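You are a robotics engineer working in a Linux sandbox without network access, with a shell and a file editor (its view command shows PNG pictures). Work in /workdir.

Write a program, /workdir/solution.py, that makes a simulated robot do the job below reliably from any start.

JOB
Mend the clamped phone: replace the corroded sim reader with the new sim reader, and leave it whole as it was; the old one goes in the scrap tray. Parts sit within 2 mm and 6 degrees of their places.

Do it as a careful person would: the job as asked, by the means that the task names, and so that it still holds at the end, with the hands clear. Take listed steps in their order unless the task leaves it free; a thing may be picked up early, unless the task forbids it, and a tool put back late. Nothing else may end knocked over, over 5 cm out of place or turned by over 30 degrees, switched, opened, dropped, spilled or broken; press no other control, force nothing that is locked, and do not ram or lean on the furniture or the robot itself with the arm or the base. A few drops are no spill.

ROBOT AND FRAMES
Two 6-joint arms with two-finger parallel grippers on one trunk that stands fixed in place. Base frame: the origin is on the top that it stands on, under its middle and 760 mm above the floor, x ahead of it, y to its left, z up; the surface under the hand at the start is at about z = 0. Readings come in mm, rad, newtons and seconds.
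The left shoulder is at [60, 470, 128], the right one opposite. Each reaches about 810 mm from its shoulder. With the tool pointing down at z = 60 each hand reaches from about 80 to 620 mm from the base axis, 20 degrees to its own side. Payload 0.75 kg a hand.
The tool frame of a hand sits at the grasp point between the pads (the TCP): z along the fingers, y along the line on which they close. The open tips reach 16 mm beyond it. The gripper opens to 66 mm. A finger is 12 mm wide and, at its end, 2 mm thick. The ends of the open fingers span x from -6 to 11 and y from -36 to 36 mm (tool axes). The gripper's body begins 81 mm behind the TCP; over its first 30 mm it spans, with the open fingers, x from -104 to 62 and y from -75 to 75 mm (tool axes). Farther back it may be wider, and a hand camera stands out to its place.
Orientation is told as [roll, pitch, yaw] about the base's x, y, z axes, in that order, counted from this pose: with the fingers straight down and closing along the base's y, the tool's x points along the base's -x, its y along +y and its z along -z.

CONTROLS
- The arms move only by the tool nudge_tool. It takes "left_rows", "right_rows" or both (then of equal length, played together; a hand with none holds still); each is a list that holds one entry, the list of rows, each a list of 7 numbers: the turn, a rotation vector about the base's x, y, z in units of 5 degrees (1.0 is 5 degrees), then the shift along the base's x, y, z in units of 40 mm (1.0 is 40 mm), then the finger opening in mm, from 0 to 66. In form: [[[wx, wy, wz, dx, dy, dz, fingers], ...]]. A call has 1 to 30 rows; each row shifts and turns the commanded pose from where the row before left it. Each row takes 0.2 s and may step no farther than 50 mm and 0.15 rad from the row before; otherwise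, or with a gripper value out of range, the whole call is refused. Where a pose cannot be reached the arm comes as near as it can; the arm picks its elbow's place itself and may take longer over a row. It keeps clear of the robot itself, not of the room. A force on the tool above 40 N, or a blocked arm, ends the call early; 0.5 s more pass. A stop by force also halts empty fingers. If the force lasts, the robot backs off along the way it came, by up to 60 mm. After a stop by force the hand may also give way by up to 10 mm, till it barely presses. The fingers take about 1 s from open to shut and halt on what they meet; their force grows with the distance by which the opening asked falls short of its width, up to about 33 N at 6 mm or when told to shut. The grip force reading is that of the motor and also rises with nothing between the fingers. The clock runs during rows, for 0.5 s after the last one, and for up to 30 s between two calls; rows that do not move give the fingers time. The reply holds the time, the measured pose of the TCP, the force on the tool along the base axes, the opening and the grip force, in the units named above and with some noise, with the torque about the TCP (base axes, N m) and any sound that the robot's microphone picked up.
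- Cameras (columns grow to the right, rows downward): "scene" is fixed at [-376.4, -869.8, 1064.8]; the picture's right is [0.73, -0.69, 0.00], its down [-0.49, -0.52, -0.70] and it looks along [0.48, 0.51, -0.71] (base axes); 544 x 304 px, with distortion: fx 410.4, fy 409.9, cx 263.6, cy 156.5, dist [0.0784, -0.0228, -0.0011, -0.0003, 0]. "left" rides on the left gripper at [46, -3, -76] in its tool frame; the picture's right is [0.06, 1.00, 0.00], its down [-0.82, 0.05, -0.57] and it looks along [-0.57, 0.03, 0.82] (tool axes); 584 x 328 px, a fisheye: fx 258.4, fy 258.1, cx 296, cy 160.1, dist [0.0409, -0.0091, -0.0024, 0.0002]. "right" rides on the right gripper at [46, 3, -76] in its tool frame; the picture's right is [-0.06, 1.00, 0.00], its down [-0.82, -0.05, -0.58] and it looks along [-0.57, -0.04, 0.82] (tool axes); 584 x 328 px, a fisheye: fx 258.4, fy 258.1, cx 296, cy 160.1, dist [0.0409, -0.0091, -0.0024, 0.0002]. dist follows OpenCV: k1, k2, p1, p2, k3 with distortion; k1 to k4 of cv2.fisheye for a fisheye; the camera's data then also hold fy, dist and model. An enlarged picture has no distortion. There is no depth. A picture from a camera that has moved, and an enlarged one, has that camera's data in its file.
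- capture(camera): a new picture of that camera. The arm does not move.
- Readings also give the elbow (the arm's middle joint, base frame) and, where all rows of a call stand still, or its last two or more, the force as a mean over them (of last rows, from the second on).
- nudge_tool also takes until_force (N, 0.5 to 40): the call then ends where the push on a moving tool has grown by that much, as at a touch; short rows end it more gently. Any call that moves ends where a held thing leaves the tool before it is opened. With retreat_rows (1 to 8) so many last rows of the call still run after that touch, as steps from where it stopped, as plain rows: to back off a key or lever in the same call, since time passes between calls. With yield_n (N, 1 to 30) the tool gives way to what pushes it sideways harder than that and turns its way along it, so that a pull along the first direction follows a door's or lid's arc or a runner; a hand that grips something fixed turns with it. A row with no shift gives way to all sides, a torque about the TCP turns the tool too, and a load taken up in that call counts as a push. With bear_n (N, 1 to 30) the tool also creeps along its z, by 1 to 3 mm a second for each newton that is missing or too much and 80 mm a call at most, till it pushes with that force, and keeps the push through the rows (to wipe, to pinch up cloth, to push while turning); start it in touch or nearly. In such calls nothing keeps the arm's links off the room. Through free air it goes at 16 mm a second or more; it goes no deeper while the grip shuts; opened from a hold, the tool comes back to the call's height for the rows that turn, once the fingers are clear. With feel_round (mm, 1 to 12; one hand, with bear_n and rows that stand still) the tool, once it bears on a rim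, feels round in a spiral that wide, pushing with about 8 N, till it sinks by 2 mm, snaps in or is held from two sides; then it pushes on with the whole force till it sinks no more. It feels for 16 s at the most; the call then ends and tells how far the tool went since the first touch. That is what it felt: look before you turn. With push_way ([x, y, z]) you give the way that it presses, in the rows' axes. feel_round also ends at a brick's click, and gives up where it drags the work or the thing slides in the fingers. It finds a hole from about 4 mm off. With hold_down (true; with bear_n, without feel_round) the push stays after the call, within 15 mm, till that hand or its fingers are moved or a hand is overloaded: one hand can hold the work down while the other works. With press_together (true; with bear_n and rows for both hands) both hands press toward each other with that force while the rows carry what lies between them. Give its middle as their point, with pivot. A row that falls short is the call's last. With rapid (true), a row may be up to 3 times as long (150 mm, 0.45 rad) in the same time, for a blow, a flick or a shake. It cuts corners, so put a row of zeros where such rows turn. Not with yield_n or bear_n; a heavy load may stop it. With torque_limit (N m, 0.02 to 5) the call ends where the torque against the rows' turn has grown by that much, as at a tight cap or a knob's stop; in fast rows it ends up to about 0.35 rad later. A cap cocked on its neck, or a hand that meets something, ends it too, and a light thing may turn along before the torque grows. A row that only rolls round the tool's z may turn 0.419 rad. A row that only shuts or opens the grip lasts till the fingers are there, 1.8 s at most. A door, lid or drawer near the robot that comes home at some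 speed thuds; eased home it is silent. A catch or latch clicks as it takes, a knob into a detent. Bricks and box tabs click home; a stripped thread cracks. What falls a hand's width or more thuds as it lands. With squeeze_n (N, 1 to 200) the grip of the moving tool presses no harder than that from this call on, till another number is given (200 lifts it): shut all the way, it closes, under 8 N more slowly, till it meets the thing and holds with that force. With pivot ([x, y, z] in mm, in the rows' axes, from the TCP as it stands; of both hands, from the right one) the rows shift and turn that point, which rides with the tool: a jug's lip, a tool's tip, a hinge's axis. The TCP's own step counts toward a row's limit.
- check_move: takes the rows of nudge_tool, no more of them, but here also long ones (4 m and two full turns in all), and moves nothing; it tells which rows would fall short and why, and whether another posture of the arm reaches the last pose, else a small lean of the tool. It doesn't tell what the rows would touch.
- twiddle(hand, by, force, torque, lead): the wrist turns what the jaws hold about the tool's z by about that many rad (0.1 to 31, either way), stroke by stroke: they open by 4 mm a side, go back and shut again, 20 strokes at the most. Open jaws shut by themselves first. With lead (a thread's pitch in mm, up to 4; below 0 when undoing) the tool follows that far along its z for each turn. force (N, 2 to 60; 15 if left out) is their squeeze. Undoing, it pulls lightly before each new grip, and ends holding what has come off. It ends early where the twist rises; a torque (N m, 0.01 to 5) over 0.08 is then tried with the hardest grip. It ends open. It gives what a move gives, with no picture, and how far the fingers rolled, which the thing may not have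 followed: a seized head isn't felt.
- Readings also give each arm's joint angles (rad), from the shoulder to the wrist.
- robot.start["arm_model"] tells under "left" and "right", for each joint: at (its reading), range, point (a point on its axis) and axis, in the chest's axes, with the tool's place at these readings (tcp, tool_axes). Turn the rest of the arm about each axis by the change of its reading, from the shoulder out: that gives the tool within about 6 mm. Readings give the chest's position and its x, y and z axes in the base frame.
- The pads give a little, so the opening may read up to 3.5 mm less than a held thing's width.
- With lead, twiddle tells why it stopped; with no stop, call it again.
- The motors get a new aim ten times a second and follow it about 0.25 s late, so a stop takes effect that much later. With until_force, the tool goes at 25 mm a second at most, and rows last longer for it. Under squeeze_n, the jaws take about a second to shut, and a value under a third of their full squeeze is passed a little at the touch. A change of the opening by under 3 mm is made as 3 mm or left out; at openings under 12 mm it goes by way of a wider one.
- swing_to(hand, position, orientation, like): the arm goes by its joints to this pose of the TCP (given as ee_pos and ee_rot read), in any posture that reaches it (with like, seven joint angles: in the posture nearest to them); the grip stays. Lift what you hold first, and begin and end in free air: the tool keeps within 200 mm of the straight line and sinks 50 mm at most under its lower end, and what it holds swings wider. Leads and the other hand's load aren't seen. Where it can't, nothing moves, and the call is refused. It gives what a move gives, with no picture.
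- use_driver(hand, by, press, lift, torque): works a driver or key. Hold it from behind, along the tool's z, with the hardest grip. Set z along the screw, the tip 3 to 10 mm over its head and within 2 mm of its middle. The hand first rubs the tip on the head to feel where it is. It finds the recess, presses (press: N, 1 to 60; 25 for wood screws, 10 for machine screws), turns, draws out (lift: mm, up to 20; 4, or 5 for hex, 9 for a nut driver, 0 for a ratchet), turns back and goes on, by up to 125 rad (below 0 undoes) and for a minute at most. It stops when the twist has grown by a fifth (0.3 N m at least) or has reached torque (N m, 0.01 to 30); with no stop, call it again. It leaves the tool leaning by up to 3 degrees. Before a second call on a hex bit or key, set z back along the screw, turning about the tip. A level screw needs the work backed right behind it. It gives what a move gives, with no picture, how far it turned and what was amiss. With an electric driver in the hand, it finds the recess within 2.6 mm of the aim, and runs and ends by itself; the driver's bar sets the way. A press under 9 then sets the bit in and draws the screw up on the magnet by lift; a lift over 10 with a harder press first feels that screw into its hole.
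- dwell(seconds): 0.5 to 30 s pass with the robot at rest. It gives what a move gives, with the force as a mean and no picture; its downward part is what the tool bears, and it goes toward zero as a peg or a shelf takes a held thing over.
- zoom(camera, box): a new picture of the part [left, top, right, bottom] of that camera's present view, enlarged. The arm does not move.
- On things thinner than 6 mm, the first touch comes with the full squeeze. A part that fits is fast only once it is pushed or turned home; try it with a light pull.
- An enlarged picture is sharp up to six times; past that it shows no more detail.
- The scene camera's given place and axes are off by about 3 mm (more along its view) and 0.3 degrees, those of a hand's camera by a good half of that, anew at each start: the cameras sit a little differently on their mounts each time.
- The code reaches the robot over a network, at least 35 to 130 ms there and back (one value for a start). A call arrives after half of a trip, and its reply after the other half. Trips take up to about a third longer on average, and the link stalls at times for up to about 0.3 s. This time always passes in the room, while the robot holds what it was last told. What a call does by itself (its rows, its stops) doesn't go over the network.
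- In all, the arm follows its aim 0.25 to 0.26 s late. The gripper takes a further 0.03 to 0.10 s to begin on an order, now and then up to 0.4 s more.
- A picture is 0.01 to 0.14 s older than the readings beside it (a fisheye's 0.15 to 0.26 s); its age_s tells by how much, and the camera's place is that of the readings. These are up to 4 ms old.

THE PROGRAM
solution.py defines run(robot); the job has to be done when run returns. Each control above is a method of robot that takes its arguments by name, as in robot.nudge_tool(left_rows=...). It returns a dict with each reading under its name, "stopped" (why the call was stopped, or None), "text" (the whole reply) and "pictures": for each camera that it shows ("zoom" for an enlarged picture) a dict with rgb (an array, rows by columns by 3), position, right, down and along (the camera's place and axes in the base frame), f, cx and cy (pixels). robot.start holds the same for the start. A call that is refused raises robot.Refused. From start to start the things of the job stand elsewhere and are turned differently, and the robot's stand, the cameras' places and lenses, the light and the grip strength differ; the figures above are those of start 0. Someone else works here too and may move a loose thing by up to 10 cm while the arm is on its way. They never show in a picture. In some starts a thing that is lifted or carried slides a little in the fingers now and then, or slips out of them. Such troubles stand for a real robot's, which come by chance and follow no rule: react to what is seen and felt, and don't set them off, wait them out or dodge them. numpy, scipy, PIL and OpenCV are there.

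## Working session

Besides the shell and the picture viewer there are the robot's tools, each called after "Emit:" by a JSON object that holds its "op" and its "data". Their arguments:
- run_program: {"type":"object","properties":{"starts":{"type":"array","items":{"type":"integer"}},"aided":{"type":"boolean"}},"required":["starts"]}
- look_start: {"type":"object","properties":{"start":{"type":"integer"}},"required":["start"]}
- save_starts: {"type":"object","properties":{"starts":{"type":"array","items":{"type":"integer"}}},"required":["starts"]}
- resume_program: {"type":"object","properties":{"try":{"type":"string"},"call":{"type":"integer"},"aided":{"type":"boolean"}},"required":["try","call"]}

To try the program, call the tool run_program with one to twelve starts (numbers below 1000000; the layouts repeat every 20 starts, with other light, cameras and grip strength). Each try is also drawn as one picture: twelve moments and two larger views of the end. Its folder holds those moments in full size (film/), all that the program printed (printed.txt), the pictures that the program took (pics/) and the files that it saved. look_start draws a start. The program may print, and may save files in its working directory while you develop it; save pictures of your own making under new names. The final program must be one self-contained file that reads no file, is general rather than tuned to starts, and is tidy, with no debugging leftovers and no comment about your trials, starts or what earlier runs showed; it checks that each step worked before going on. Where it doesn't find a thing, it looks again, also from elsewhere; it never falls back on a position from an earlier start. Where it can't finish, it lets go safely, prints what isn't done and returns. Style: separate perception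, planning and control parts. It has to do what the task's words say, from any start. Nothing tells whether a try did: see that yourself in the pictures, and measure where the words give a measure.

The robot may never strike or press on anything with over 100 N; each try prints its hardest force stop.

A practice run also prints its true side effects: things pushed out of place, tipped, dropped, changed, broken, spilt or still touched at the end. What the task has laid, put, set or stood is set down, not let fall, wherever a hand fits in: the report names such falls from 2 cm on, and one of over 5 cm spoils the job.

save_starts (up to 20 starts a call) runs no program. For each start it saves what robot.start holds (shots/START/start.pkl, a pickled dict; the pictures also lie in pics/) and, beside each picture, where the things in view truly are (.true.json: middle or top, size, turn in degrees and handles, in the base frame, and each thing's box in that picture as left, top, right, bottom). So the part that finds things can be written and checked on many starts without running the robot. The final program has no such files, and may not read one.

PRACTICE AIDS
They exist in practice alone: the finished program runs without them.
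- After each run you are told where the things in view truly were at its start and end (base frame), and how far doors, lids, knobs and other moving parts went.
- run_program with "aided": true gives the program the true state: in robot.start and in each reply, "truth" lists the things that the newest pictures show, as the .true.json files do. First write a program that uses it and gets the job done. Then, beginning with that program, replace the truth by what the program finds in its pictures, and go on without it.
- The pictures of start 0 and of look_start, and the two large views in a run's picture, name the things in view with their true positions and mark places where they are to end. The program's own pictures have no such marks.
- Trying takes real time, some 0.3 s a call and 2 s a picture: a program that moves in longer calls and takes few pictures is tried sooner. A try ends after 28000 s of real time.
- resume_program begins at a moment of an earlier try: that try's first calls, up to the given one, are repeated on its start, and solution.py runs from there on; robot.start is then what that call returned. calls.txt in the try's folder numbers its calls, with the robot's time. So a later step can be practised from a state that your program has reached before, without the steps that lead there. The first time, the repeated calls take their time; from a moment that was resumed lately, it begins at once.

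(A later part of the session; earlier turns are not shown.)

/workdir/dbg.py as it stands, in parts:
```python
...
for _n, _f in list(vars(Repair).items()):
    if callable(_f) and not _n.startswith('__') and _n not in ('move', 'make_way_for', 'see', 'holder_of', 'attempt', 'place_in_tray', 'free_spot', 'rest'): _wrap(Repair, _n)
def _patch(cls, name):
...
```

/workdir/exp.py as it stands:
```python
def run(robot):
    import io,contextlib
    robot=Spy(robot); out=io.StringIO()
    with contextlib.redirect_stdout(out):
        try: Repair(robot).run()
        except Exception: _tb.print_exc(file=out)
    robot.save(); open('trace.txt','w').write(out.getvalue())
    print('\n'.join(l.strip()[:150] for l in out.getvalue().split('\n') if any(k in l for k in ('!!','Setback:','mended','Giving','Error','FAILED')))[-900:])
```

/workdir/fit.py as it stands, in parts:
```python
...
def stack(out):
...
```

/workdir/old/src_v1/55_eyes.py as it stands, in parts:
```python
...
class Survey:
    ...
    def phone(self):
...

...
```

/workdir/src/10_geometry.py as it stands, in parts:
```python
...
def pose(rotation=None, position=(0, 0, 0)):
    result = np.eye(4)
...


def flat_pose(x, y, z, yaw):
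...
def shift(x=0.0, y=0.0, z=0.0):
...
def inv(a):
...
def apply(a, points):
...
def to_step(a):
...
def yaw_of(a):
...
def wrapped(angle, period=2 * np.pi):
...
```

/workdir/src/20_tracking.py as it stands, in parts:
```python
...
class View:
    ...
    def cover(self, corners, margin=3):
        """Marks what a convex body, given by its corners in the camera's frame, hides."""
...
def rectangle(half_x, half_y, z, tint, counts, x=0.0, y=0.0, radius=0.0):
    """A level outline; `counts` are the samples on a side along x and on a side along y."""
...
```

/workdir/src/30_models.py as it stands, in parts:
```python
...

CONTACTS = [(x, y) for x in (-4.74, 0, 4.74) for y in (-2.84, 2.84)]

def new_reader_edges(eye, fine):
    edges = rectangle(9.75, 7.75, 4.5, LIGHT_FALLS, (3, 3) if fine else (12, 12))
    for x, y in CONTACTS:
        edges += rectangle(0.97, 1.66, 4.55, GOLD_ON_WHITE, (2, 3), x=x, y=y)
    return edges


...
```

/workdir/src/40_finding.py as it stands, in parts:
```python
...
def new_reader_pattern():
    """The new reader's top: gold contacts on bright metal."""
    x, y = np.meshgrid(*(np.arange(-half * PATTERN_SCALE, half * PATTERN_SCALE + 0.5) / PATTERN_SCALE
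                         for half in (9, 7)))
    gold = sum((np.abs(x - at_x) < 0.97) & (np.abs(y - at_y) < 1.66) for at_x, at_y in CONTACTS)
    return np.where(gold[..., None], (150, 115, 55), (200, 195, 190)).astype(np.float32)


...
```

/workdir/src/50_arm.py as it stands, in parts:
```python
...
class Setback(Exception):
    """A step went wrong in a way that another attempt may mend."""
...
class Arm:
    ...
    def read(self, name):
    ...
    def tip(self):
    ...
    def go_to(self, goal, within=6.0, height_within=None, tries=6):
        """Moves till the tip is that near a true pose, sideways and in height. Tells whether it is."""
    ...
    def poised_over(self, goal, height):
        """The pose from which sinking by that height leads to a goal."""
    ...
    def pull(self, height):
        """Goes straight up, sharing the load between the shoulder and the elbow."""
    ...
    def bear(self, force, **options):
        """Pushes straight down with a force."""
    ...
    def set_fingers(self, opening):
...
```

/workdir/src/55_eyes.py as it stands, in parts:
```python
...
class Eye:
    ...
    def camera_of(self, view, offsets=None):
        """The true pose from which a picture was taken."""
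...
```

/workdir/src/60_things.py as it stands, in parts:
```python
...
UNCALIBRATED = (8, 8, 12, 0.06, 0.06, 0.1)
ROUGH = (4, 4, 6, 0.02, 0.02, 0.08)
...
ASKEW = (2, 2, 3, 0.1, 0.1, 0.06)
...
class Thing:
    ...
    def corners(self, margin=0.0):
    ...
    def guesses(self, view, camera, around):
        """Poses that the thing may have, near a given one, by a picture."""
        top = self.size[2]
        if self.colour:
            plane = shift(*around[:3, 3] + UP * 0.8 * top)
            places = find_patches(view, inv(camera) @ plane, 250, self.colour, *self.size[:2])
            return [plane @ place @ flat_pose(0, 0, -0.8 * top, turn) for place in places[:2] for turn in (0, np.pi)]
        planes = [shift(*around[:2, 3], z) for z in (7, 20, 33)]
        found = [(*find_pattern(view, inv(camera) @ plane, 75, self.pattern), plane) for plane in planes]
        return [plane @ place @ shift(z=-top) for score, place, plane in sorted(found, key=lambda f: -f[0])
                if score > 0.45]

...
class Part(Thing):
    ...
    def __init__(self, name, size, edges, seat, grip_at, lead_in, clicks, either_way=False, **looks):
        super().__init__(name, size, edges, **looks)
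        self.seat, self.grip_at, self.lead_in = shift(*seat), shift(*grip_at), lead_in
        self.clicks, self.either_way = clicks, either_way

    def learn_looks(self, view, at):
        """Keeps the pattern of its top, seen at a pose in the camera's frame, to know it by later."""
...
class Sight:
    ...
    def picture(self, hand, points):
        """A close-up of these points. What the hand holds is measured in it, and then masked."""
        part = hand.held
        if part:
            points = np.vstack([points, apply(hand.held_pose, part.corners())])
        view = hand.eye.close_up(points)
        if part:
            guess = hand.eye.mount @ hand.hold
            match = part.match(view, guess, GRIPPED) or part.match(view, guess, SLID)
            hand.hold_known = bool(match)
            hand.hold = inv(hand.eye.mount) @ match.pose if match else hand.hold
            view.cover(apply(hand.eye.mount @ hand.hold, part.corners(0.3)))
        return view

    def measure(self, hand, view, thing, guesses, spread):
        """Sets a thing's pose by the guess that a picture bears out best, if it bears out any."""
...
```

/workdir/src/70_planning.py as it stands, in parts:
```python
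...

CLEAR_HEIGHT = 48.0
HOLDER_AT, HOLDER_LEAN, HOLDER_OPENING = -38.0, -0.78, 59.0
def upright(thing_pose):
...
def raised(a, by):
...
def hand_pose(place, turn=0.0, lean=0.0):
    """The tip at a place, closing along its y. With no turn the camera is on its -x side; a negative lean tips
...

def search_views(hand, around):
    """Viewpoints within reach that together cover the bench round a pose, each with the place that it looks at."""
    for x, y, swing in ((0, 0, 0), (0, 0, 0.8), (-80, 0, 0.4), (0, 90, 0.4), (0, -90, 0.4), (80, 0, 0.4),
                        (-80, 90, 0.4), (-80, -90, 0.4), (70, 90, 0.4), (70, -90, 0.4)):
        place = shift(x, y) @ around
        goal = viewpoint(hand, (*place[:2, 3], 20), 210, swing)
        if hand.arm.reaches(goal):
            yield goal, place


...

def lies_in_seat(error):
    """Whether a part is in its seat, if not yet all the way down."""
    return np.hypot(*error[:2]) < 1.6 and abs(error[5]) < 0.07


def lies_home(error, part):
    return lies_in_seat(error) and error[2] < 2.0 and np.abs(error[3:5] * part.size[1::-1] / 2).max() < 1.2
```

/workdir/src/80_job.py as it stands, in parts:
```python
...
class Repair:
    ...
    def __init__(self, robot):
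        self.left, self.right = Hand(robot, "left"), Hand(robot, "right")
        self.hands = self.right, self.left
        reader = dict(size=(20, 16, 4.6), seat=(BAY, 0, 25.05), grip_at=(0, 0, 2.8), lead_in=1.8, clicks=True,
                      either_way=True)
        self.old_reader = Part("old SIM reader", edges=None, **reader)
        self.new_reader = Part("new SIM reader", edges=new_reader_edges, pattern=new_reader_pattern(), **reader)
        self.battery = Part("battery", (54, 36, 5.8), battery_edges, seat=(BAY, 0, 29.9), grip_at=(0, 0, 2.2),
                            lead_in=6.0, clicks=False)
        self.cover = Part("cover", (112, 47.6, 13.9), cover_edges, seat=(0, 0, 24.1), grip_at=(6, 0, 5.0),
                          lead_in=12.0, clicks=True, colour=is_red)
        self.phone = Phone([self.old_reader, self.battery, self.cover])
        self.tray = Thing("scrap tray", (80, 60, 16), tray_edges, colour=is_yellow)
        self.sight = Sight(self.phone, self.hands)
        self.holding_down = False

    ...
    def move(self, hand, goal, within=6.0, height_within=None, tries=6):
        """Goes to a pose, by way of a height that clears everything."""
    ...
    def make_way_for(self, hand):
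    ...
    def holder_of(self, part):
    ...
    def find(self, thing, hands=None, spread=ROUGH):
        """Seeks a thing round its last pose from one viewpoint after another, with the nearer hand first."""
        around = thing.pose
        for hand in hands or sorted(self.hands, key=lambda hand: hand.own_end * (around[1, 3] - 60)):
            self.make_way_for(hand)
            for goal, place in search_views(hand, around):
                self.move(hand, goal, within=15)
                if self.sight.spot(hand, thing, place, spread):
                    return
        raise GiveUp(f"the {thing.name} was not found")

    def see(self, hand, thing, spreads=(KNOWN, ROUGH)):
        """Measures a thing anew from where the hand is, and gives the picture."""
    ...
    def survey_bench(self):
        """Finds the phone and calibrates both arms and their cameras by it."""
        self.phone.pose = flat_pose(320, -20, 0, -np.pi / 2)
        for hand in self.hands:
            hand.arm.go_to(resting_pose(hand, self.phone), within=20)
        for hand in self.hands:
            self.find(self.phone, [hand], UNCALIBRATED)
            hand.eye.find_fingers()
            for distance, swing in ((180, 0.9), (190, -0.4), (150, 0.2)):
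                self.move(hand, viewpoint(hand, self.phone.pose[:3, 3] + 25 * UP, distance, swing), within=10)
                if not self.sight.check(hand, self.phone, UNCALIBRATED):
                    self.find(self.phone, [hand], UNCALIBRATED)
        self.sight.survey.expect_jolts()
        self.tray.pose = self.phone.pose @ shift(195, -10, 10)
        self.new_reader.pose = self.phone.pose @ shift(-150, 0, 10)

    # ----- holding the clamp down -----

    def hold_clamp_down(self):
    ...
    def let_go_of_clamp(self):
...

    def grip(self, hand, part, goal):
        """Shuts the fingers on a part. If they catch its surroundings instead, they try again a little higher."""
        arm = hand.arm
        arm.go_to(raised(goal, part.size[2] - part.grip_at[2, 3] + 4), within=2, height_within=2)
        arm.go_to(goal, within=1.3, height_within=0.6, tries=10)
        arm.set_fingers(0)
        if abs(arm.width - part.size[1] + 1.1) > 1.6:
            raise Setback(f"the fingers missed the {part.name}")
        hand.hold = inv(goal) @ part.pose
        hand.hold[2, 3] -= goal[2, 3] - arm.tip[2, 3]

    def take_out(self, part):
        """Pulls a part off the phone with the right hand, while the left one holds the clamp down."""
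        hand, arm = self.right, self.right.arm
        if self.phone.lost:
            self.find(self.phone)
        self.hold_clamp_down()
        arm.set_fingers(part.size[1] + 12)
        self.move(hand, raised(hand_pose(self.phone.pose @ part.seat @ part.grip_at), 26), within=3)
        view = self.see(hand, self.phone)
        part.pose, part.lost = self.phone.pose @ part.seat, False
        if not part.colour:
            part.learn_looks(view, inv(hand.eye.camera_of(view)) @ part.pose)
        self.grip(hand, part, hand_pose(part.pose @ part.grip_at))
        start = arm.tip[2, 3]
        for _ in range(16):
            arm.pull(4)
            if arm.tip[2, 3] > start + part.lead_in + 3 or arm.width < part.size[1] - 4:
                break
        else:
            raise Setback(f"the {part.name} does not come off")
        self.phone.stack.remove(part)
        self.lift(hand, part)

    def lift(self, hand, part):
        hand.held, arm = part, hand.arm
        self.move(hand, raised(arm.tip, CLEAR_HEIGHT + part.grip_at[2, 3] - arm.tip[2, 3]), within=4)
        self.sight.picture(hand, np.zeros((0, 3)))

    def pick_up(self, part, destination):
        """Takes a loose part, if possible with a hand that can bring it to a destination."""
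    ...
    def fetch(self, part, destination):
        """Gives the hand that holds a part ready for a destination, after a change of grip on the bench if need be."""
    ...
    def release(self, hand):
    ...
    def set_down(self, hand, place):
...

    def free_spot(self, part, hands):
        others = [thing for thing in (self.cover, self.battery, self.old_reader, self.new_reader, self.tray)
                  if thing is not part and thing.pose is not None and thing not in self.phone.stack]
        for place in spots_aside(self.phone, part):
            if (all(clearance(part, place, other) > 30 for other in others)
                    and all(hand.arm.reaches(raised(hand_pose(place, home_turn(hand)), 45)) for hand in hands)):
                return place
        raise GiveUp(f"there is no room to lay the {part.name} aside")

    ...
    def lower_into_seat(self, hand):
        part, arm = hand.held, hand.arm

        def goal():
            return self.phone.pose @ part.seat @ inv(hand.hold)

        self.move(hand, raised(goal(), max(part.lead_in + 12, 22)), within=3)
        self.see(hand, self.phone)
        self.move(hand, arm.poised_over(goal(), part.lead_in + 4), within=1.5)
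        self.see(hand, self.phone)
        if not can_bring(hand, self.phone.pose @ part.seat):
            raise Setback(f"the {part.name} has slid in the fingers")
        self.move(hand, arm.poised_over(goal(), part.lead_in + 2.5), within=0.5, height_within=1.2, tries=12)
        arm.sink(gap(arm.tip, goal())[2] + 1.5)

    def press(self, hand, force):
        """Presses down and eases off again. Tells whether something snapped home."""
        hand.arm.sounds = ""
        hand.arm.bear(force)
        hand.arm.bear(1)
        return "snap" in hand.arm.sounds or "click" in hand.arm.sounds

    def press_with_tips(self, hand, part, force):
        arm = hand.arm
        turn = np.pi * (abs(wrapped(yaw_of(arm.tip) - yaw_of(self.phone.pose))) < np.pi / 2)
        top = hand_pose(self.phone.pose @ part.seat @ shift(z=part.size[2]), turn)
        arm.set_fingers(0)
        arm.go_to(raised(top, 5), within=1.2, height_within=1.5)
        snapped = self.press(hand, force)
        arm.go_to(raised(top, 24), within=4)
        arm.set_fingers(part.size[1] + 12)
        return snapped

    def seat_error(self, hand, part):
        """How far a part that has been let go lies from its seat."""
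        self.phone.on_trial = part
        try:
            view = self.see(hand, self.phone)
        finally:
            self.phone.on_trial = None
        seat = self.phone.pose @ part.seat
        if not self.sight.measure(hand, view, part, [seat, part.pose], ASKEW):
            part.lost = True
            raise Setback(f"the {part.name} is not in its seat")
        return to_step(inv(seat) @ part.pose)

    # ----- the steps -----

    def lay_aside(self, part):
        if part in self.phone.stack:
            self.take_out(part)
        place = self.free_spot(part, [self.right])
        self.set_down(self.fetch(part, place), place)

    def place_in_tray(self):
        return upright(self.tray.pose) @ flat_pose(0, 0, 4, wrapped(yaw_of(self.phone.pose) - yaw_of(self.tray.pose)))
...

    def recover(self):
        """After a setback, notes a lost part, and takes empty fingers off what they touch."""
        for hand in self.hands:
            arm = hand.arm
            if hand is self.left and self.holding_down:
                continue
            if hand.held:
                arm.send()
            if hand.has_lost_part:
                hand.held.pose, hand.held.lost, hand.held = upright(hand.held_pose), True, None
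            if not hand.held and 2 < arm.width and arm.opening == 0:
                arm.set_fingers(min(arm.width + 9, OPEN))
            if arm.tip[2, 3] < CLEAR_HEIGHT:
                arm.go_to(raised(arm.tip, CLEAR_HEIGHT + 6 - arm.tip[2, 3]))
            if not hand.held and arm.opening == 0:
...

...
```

View /workdir/pics/a.png

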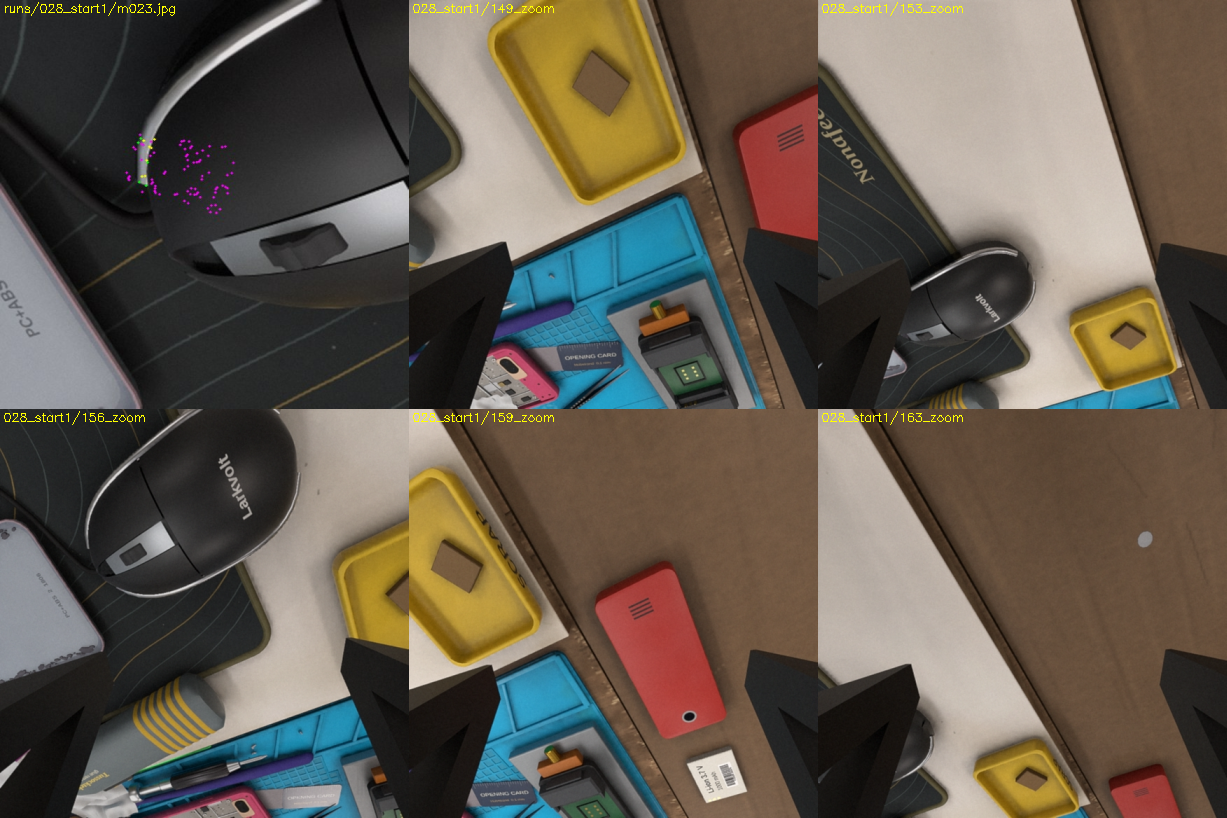

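```bash
cd /workdir
cat > ed.py <<'E'
def sub(path, old, new, count=1):
    path='/workdir/'+path; s=open(path).read()
    assert s.count(old)>=1, (path, old)
    open(path,'w').write(s.replace(old,new,count))
def between(path, start, end, new):
    """replaces from the line holding start up to (not including) end"""
    path='/workdir/'+path; s=open(path).read(); i=s.index(start); j=s.index(end,i+len(start)) if end else len(s)
    open(path,'w').write(s[:i]+new+s[j:])
M='src/30_models.py'; F='src/40_finding.py'; A='src/50_arm.py'; Y='src/55_eyes.py'; T='src/60_things.py'; P='src/70_planning.py'; J='src/80_job.py'; K='src/20_tracking.py'
E
python3 - <<'E'
from ed import *
sub(M,'for x in (-4.74, 0, 4.74) for y in (-2.84, 2.84)','for x in (-4.8, 0, 4.8) for y in (-2.88, 2.88)')
sub(M,'rectangle(9.75, 7.75, 4.5,','rectangle(9.88, 7.85, 4.55,')
sub(M,'rectangle(0.97, 1.66, 4.55,','rectangle(0.98, 1.68, 4.6,')
sub(F,'< 0.97) & (np.abs(y - at_y) < 1.66)','< 0.98) & (np.abs(y - at_y) < 1.68)')
sub(T,'for place in places[:2] for turn in (0, np.pi)]','for place in places[:2]\n                    for turn in np.arange(4) * np.pi / 2]')
sub(T,'''        self.clicks, self.either_way = clicks, either_way
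''','''        self.clicks, self.either_way = clicks, either_way
        self.disturbed = False
''')
sub(P,'CLEAR_HEIGHT = 48.0','CLEAR_HEIGHT = 46.0')
between(P,'def lies_home(',None,'''def side_view(goal, phone):
    """A pose beside the phone from which the camera sees past a held part as large as the cover."""
    return shift(*phone.pose[:3, :3] @ (0, -62, 28)) @ goal @ shift(45)


def place_in_tray(tray, phone):
    return upright(tray.pose) @ flat_pose(0, 0, 4, wrapped(yaw_of(phone.pose) - yaw_of(tray.pose)))


def lies_in_tray(part, tray):
    place = (inv(tray.pose) @ part.pose)[:3, 3]
    return bool(np.all(np.abs(place[:2]) < tray.size[:2] / 2 - 8) and place[2] < 10)
''')
sub(J,'grip_at=(0, 0, 2.8)','grip_at=(0, 0, 2.5)')
sub(J,'''with the nearer hand first."""
        around = thing.pose
''','''with the nearer hand first."""
        self.empty_hands()
        around = thing.pose
''')
sub(J,'''        for hand in self.hands:
            self.find(self.phone, [hand], UNCALIBRATED)
''','''        for hand in reversed(self.hands):
            self.find(self.phone, [hand], UNCALIBRATED)
''')
sub(J,'''shift(-150, 0, 10)
''','''shift(-150, 0, 10)
        self.find(self.tray)
''')
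between(J,'    def grip(self','    def lift(','''    def grip(self, hand, part, goal):
        """Shuts the fingers on a part. If they catch its surroundings instead, they try again a little higher."""
        arm, opening = hand.arm, hand.arm.opening
        arm.go_to(raised(goal, part.size[2] - part.grip_at[2, 3] + 4), within=2, height_within=2)
        for higher in (0.0, 0.5, 1.0):
            arm.go_to(raised(goal, higher), within=1.3, height_within=0.45, tries=10)
            hand.hold = inv(shift(z=arm.tip[2, 3] - goal[2, 3]) @ goal) @ part.pose
            arm.set_fingers(0)
            too_wide = arm.width - (part.size[1] - 1.1)
            if abs(too_wide) < 1.6:
                return
            if too_wide < 0:
                break
            arm.set_fingers(opening)
        raise Setback(f"the fingers missed the {part.name}")

    def take_out(self, part):
        """Pulls a part off the phone with the right hand, while the left one holds the clamp down."""
        hand, arm = self.right, self.right.arm
        if self.phone.lost:
            self.find(self.phone)
        self.hold_clamp_down()
        arm.set_fingers(part.size[1] + 12)
        self.move(hand, raised(hand_pose(self.phone.pose @ part.seat @ part.grip_at), 26), within=3)
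        if not part.disturbed:
            view = self.see(hand, self.phone)
            part.pose, part.lost = self.phone.pose @ part.seat, False
            if not part.colour:
                part.learn_looks(view, inv(hand.eye.camera_of(view)) @ part.pose)
        elif self.seat_error(hand, part) is None:
            self.phone.stack.remove(part)
            return
        part.disturbed = True
        self.grip(hand, part, hand_pose(upright(part.pose) @ part.grip_at))
        start = arm.tip[2, 3]
        for _ in range(16):
            arm.pull(4)
            if arm.width < part.size[1] - 4:
                raise Setback(f"the fingers slipped off the {part.name}")
            if arm.tip[2, 3] > start + part.lead_in + 3:
                break
        else:
            raise Setback(f"the {part.name} does not come off")
        self.phone.stack.remove(part)
        self.lift(hand, part)

''')
sub(J,'''    def free_spot(self''','''    def empty_hands(self):
        for hand in self.hands:
            if hand.held:
                self.set_down(hand, self.free_spot(hand.held, [hand]))

    def free_spot(self''')
between(J,'        self.move(hand, raised(goal(), max(','        if not can_bring','''        if part is self.cover:
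            self.move(hand, side_view(goal(), self.phone), within=3)
            self.see(hand, self.phone)
            self.move(hand, arm.poised_over(goal(), part.lead_in + 7), within=2)
            self.sight.picture(hand, [])
        else:
            self.move(hand, raised(goal(), 21), within=3)
            self.see(hand, self.phone)
            self.move(hand, arm.poised_over(goal(), part.lead_in + 4), within=1.5)
            self.see(hand, self.phone)
''')
sub(J,'self.sight.picture(hand, np.zeros((0, 3)))','self.sight.picture(hand, [])')
sub(T,'points = np.vstack([points, apply(hand.held_pose, part.corners())])','points = [*points, *apply(hand.held_pose, part.corners())]')
between(J,'    def press(self','    def recover(','''    def press(self, hand, force):
        """Presses down and eases off again."""
        hand.arm.bear(force)
        hand.arm.bear(2)

    def press_home(self, hand, part):
        """Presses a part that lies in its seat with the shut finger tips, till it is heard or felt to be home."""
        arm = hand.arm
        turn = np.pi * (abs(wrapped(yaw_of(arm.tip) - yaw_of(self.phone.pose))) < np.pi / 2)
        top = hand_pose(self.phone.pose @ part.seat @ shift(z=part.size[2]), turn)
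        arm.set_fingers(0)
        for force in (22, 28, 30):
            arm.go_to(raised(top, 5), within=1.2, height_within=1.5)
            self.press(hand, force)
            proud = arm.tip[2, 3] - top[2, 3]
            snapped = arm.sounds.rfind("snap") > arm.sounds.rfind("pop")
            if snapped or not part.clicks and proud < 1.0:
                break
        arm.go_to(raised(top, 24), within=4)
        arm.set_fingers(part.size[1] + 12)
        if not snapped and proud > 1.0:
            raise Setback(f"the {part.name} does not go home")

    def seat_error(self, hand, part):
        """How far a part that has been let go lies from its seat; None if it isn't near it."""
        self.phone.on_trial = part
        try:
            view = self.see(hand, self.phone)
        finally:
            self.phone.on_trial = None
        seat = self.phone.pose @ part.seat
        part.lost = not self.sight.measure(hand, view, part, [seat, part.pose], ASKEW)
        return None if part.lost else to_step(inv(seat) @ part.pose)

    def check_seat(self, hand, part):
        error = self.seat_error(hand, part)
        if error is None or not lies_in_seat(error):
            raise Setback(f"the {part.name} is not in its seat")

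    # ----- the steps -----

    def lay_aside(self, part):
        if part in self.phone.stack:
            self.take_out(part)
        place = self.free_spot(part, [self.right])
        self.set_down(self.fetch(part, place), place)

    def scrap(self, part):
        if part in self.phone.stack:
            self.take_out(part)
        for thing in (self.tray, part):
            if thing.lost:
                self.find(thing)
        if self.holder_of(part) or not lies_in_tray(part, self.tray):
            hand = self.fetch(part, place_in_tray(self.tray, self.phone))
            self.make_way_for(hand)
            self.move(hand, raised(place_in_tray(self.tray, self.phone) @ inv(hand.hold), 29), within=5)
            self.see(hand, self.tray, (ROUGH,))
            self.set_down(hand, place_in_tray(self.tray, self.phone))
        if not lies_in_tray(part, self.tray):
            raise Setback(f"the {part.name} is not in the tray")

    def fit(self, part):
        if self.phone.lost:
            self.find(self.phone)
        hand = self.fetch(part, self.phone.pose @ part.seat)
        hand.arm.sounds = ""
        self.lower_into_seat(hand)
        self.press(hand, 16)
        self.release(hand)
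        self.check_seat(hand, part)
        self.press_home(hand, part)
        self.check_seat(hand, part)
        self.phone.stack.append(part)

''')
sub(J,'''        for hand in self.hands:
            if hand.held:
                self.set_down(hand, self.free_spot(hand.held, [hand]))
        self.let_go_of_clamp()''','''        self.empty_hands()
        self.let_go_of_clamp()''')
sub(P,'def lies_in_seat','''def search_views(hand, around):
    """Viewpoints within reach that together cover the bench round a pose, each with the place that it looks at."""
XX
def lies_in_seat''') if False else None
sub('dbg.py',"'free_spot', 'rest')","'free_spot', 'rest', 'let_go_of_clamp', 'empty_hands', 'check_seat', 'hold_clamp_down', 'press')")
E
grep -n "^def " src/70_planning.py; ./build.sh exp.py && python3 -c "import solution"
```

```text
11:def upright(thing_pose):
15:def raised(a, by):
19:def hand_pose(place, turn=0.0, lean=0.0):
25:def home_turn(hand):
30:def viewpoint(hand, target, distance, swing=0.0):
41:def resting_pose(hand, phone):
45:def holder_pose(phone, height):
50:def spots_aside(phone, part):
58:def clearance(part, at, other):
66:def search_views(hand, around):
76:def choose_grip(part, hands, destinations):
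87:def can_bring(hand, destination):
94:def lies_in_seat(error):
99:def side_view(goal, phone):
104:def place_in_tray(tray, phone):
108:def lies_in_tray(part, tray):
```

Emit:
{"op": "run_program", "data": {"starts": [0,1,3,9]}}

```text
start 0: the program ran to its end; ended at 673 s after 303 calls; force stops 0; side effects: none; picture: runs/029_start0/film.png
truly, at the start (base frame, mm): clamped keypad phone middle [293.0, 10.0, 19.0], turned -90.0 degrees; new sim reader middle [295.0, 170.0, 18.0], turned -90.0 degrees; battery cover middle [293.0, 10.0, 32.0], turned -90.0 degrees; scrap tray top [278.0, -187.0, 17.0], turned -97.0 degrees; scrap tray middle [278.0, -187.0, 21.0], turned -97.0 degrees; opening card middle [380.0, -34.0, 4.0], turned -20.0 degrees; glue remover middle [454.0, -174.0, 28.0], turned 9.0 degrees; toothbrush middle [446.0, -91.0, 12.0], turned -4.0 degrees; precision screwdriver middle [440.0, -108.0, 12.0], turned -3.0 degrees; right mouse button middle [380.0, -263.0, 37.0], slid to -0.0 (shut 0.0, open 1.0); scroll wheel middle [379.0, -276.0, 41.0], turned to 0.0 degrees (shut 0.0, open 360.0); computer mouse middle [355.0, -277.0, 32.0], turned 4.0 degrees; left mouse button middle [382.0, -289.0, 37.0], slid to -0.0 (shut 0.0, open 1.0); slim screwdriver middle [486.0, -129.0, 4.0], turned 0.0 degrees; spare part pad middle [295.0, 170.0, 10.0], turned -90.0 degrees; tweezer leg middle [413.0, 24.0, 7.0], turned to -0.0 degrees (shut 0.0, open 5.0)
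truly, at the end (base frame, mm): clamped keypad phone middle [294.0, 11.0, 19.0], turned -90.0 degrees; new sim reader middle [294.0, 4.0, 28.0], turned -90.0 degrees; battery cover middle [294.0, 11.0, 32.0], turned -90.0 degrees; corroded sim reader middle [278.0, -186.0, 19.0], turned -90.0 degrees; scrap tray top [278.0, -187.0, 17.0], turned -97.0 degrees; scrap tray middle [278.0, -187.0, 21.0], turned -97.0 degrees; scroll wheel middle [379.0, -276.0, 41.0], turned to 0.0 degrees (shut 0.0, open 360.0); right mouse button middle [380.0, -263.0, 37.0], slid to -0.0 (shut 0.0, open 1.0); computer mouse middle [355.0, -277.0, 32.0], turned 4.0 degrees; left mouse button middle [382.0, -289.0, 37.0], slid to -0.0 (shut 0.0, open 1.0); spare part pad middle [296.0, 170.0, 10.0], turned -90.0 degrees; hot air hose middle [352.0, 360.0, 27.0]; glue remover middle [454.0, -174.0, 28.0], turned 9.0 degrees; mouse pad middle [448.0, -304.0, 14.0], turned -89.0 degrees; wide tooth comb middle [408.0, 387.0, 4.0], turned -33.0 degrees; precision screwdriver middle [441.0, -108.0, 12.0], turned -4.0 degrees
truly, parts that move: right mouse button slides from 0 (shut) to 1 (open) mm: -0 at the start, -0 to -0 on the way, -0 at the end; scroll wheel turns from 0 (shut) to 360 (open) degrees: 0 at the start, 0 to 0 on the way, 0 at the end; left mouse button slides from 0 (shut) to 1 (open) mm: -0 at the start, -0 to -0 on the way, -0 at the end; tweezer leg turns from 0 (shut) to 5 (open) degrees: -0 at the start, -0 to -0 on the way, -0 at the end; remover speed button slides from 0 (shut) to 1 (open) mm: -0 at the start, -0 to -0 on the way, -0 at the end
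!! [53 t=106] None ['heard: pop']
!! [113 t=242] None ['heard: pop']
!! [159 t=345] None ['heard: snap']
Setback: the cover is not where it was.
Setback: the cover is not in its seat.
!! [296 t=660] None ['heard: snap']
The phone is mended.

start 1: the program ran to its end; ended at 946 s after 451 calls; force stops 0; side effects: none; picture: runs/029_start1/film.png
truly, at the start (base frame, mm): clamped keypad phone middle [343.0, 10.0, 19.0], turned -90.0 degrees; new sim reader middle [345.0, 170.0, 18.0], turned -90.0 degrees; battery cover middle [343.0, 10.0, 32.0], turned -90.0 degrees; scrap tray top [323.0, -189.0, 17.0], turned -90.0 degrees; scrap tray middle [323.0, -189.0, 21.0], turned -90.0 degrees; spare part pad middle [345.0, 170.0, 10.0], turned -90.0 degrees; right mouse button middle [430.0, -263.0, 37.0], slid to -0.0 (shut 0.0, open 1.0); computer mouse middle [405.0, -277.0, 32.0], turned 4.0 degrees; magnet pin middle [472.0, 97.0, 16.0], turned -86.0 degrees; silicone work mat middle [450.0, 100.0, 4.0], turned -90.0 degrees; glue remover middle [504.0, -174.0, 28.0], turned 9.0 degrees; opening card middle [430.0, -34.0, 4.0], turned -20.0 degrees; tweezer leg middle [463.0, 24.0, 7.0], turned to -0.0 degrees (shut 0.0, open 5.0); precision screwdriver middle [490.0, -108.0, 12.0], turned -4.0 degrees; toothbrush middle [496.0, -91.0, 12.0], turned -4.0 degrees; tweezers middle [459.0, 17.0, 7.0], turned -159.0 degrees
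truly, at the end (base frame, mm): clamped keypad phone middle [345.0, 11.0, 19.0], turned -90.0 degrees; keypad phone battery middle [345.0, 5.0, 33.0], turned -90.0 degrees; battery cover middle [249.0, -55.0, 7.0], turned -90.0 degrees; corroded sim reader middle [320.0, -189.0, 19.0], turned -90.0 degrees; scrap tray top [323.0, -188.0, 17.0], turned -90.0 degrees; scrap tray middle [323.0, -188.0, 21.0], turned -90.0 degrees; computer mouse middle [405.0, -277.0, 32.0], turned 4.0 degrees; scroll wheel middle [429.0, -276.0, 41.0], turned to 0.0 degrees (shut 0.0, open 360.0); right mouse button middle [430.0, -263.0, 37.0], slid to -0.0 (shut 0.0, open 1.0); spare part pad middle [346.0, 171.0, 10.0], turned -90.0 degrees; left mouse button middle [432.0, -289.0, 37.0], slid to -0.0 (shut 0.0, open 1.0); hot air hose middle [403.0, 359.0, 27.0]; glue remover middle [504.0, -174.0, 28.0], turned 9.0 degrees; mouse pad middle [498.0, -304.0, 14.0], turned -89.0 degrees; precision screwdriver middle [491.0, -108.0, 12.0], turned -4.0 degrees; magnet pin middle [473.0, 98.0, 16.0], turned -86.0 degrees
truly, parts that move: right mouse button slides from 0 (shut) to 1 (open) mm: -0 at the start, -0 to -0 on the way, -0 at the end; tweezer leg turns from 0 (shut) to 5 (open) degrees: -0 at the start, -0 to -0 on the way, -0 at the end; scroll wheel turns from 0 (shut) to 360 (open) degrees: 0 at the start, 0 to 0 on the way, 0 at the end; remover speed button slides from 0 (shut) to 1 (open) mm: -0 at the start, -0 to -0 on the way, -0 at the end; remover power button slides from 0 (shut) to 1 (open) mm: -0 at the start, -0 to -0 on the way, -0 at the end; left mouse button slides from 0 (shut) to 1 (open) mm: -0 at the start, -0 to -0 on the way, -0 at the end
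=894] None ['stops so far: 1']
!! [426 t=897] None ['stops so far: 1']
!! [428 t=901] None ['stops so far: 1']
!! [429 t=904] None ['stops so far: 1']
!! [430 t=906] None ['stops so far: 1']
!! [431 t=908] None ['stops so far: 1']
!! [434 t=912] None ['stops so far: 1']
!! [435 t=915] None ['stops so far: 1']
!! [437 t=918] None ['stops so far: 1']
!! [438 t=922] None ['stops so far: 1']
Setback: the cover has slid in the fingers.
Giving up, as it went wrong too often. Not done: close the cover.
!! [440 t=923] None ['stops so far: 1']
!! [441 t=926] None ['stops so far: 1']
!! [442 t=928] None ['stops so far: 1']
!! [443 t=932] None ['stops so far: 1']
!! [444 t=934] None ['stops so far: 1']
!! [445 t=936] None ['stops so far: 1']
!! [446 t=938] None ['stops so far: 1']
!! [447 t=939] None ['stops so far: 1']
!! [450 t=942] None ['stops so far: 1']
!! [451 t=946] None ['stops so far: 1']

start 3: the program ran to its end; ended at 879 s after 438 calls; force stops 0; side effects: none; picture: runs/029_start3/film.png
truly, at the start (base frame, mm): clamped keypad phone middle [293.0, -40.0, 19.0], turned -90.0 degrees; new sim reader middle [295.0, 120.0, 18.0], turned -90.0 degrees; battery cover middle [293.0, -40.0, 32.0], turned -90.0 degrees; scrap tray top [280.0, -238.0, 17.0], turned -90.0 degrees; right mouse button middle [380.0, -313.0, 37.0], slid to -0.0 (shut 0.0, open 1.0); scroll wheel middle [379.0, -326.0, 41.0], turned to 0.0 degrees (shut 0.0, open 360.0); computer mouse middle [355.0, -327.0, 32.0], turned 4.0 degrees; left mouse button middle [382.0, -339.0, 37.0], slid to -0.0 (shut 0.0, open 1.0); scrap tray middle [280.0, -238.0, 21.0], turned -90.0 degrees; magnet pin middle [422.0, 47.0, 16.0], turned -86.0 degrees; spare part pad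 middle [295.0, 120.0, 10.0], turned -90.0 degrees; silicone work mat middle [400.0, 50.0, 4.0], turned -90.0 degrees; magnet pin middle [461.0, 75.0, 16.0], turned -86.0 degrees; glue remover middle [454.0, -224.0, 28.0], turned 9.0 degrees; phone mainboard middle [461.0, 48.0, 16.0], turned -86.0 degrees; magnet pin middle [459.0, 21.0, 16.0], turned -86.0 degrees
truly, at the end (base frame, mm): clamped keypad phone middle [294.0, -39.0, 19.0], turned -90.0 degrees; new sim reader middle [294.0, -46.0, 28.0], turned -90.0 degrees; battery cover middle [294.0, -39.0, 32.0], turned -90.0 degrees; corroded sim reader middle [279.0, -240.0, 19.0], turned -90.0 degrees; scrap tray top [281.0, -237.0, 17.0], turned -90.0 degrees; scrap tray middle [281.0, -237.0, 21.0], turned -90.0 degrees; scroll wheel middle [379.0, -326.0, 41.0], turned to 0.0 degrees (shut 0.0, open 360.0); right mouse button middle [380.0, -313.0, 37.0], slid to -0.0 (shut 0.0, open 1.0); computer mouse middle [355.0, -327.0, 32.0], turned 4.0 degrees; left mouse button middle [382.0, -339.0, 37.0], slid to -0.0 (shut 0.0, open 1.0); spare part pad middle [296.0, 120.0, 10.0], turned -90.0 degrees; hot air hose middle [352.0, 310.0, 27.0]; glue remover middle [454.0, -224.0, 28.0], turned 9.0 degrees; mouse pad middle [448.0, -354.0, 14.0], turned -89.0 degrees; magnet pin middle [423.0, 47.0, 16.0], turned -86.0 degrees; wide tooth comb middle [408.0, 337.0, 4.0], turned -33.0 degrees
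truly, parts that move: right mouse button slides from 0 (shut) to 1 (open) mm: -0 at the start, -0 to -0 on the way, -0 at the end; scroll wheel turns from 0 (shut) to 360 (open) degrees: 0 at the start, 0 to 0 on the way, 0 at the end; left mouse button slides from 0 (shut) to 1 (open) mm: -0 at the start, -0 to -0 on the way, -0 at the end; tweezer leg turns from 0 (shut) to 5 (open) degrees: -0 at the start, -0 to -0 on the way, -0 at the end; remover speed button slides from 0 (shut) to 1 (open) mm: -0 at the start, -0 to -0 on the way, -0 at the end
!! [52 t=100] None ['heard: pop']
!! [98 t=194] None ['heard: pop']
!! [139 t=278] None ['heard: snap']
Setback: the phone is not where it was.
Setback: the phone is not where it was.
Setback: the phone is not where it was.
Setback: the phone is not where it was.
Setback: the phone is not where it was.
Setback: the phone is not where it was.
Setback: the phone is not where it was.
!! [432 t=867] None ['heard: snap']
The phone is mended.

start 9: the program ran to its end; ended at 1091 s after 507 calls; force stops 0; side effects: none; picture: runs/029_start9/film.png
truly, at the start (base frame, mm): clamped keypad phone middle [343.0, -40.0, 19.0], turned -90.0 degrees; new sim reader middle [345.0, 120.0, 18.0], turned -90.0 degrees; battery cover middle [343.0, -40.0, 32.0], turned -90.0 degrees; scrap tray top [334.0, -236.0, 17.0], turned -85.0 degrees; spare part pad middle [345.0, 120.0, 10.0], turned -90.0 degrees; magnet pin middle [472.0, 47.0, 16.0], turned -86.0 degrees; silicone work mat middle [450.0, 50.0, 4.0], turned -90.0 degrees; magnet pin middle [511.0, 75.0, 16.0], turned -86.0 degrees; hot air hose middle [402.0, 309.0, 27.0]; phone mainboard middle [511.0, 48.0, 16.0], turned -86.0 degrees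; scrap tray middle [334.0, -236.0, 21.0], turned -85.0 degrees; magnet pin middle [509.0, 21.0, 16.0], turned -86.0 degrees; tweezer leg middle [463.0, -26.0, 7.0], turned to -0.0 degrees (shut 0.0, open 5.0); tweezers middle [459.0, -33.0, 7.0], turned -159.0 degrees; board holder plate middle [537.0, 43.0, 9.0], turned -105.0 degrees; magnet pin middle [549.0, 59.0, 16.0], turned -86.0 degrees
truly, at the end (base frame, mm): clamped keypad phone middle [344.0, -38.0, 19.0], turned -90.0 degrees; keypad phone battery middle [345.0, -45.0, 33.0], turned -90.0 degrees; new sim reader middle [344.0, -45.0, 28.0], turned -90.0 degrees; battery cover middle [244.0, -136.0, 7.0], turned -90.0 degrees; corroded sim reader middle [332.0, -238.0, 19.0], turned -89.0 degrees; scrap tray top [334.0, -236.0, 17.0], turned -85.0 degrees; scrap tray middle [334.0, -236.0, 21.0], turned -85.0 degrees; computer mouse middle [405.0, -327.0, 32.0], turned 4.0 degrees; spare part pad middle [346.0, 121.0, 10.0], turned -90.0 degrees; scroll wheel middle [429.0, -326.0, 41.0], turned to 0.0 degrees (shut 0.0, open 360.0); right mouse button middle [430.0, -313.0, 37.0], slid to -0.0 (shut 0.0, open 1.0); left mouse button middle [432.0, -339.0, 37.0], slid to -0.0 (shut 0.0, open 1.0); hot air hose middle [402.0, 309.0, 27.0]; glue remover middle [504.0, -224.0, 28.0], turned 9.0 degrees; mouse pad middle [498.0, -354.0, 14.0], turned -89.0 degrees; wide tooth comb middle [458.0, 338.0, 4.0], turned -33.0 degrees
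truly, parts that move: tweezer leg turns from 0 (shut) to 5 (open) degrees: -0 at the start, -0 to -0 on the way, -0 at the end; right mouse button slides from 0 (shut) to 1 (open) mm: -0 at the start, -0 to -0 on the way, -0 at the end; scroll wheel turns from 0 (shut) to 360 (open) degrees: 0 at the start, 0 to 0 on the way, 0 at the end; left mouse button slides from 0 (shut) to 1 (open) mm: -0 at the start, -0 to -0 on the way, -0 at the end; remover speed button slides from 0 (shut) to 1 (open) mm: -0 at the start, -0 to -0 on the way, -0 at the end
!! [56 t=111] None ['heard: pop']
!! [104 t=214] None ['heard: pop']
!! [183 t=393] None ['heard: snap']
Setback: the battery is not in its seat.
Setback: the phone is not where it was.
Setback: the cover is not in its seat.
Setback: the cover is not in its seat.
Setback: the phone is not where it was.
Setback: the phone is not where it was.
Setback: the phone is not where it was.
Setback: the phone is not where it was.
Setback: the phone is not where it was.
Giving up, as it went wrong too often. Not done: close the cover.
```

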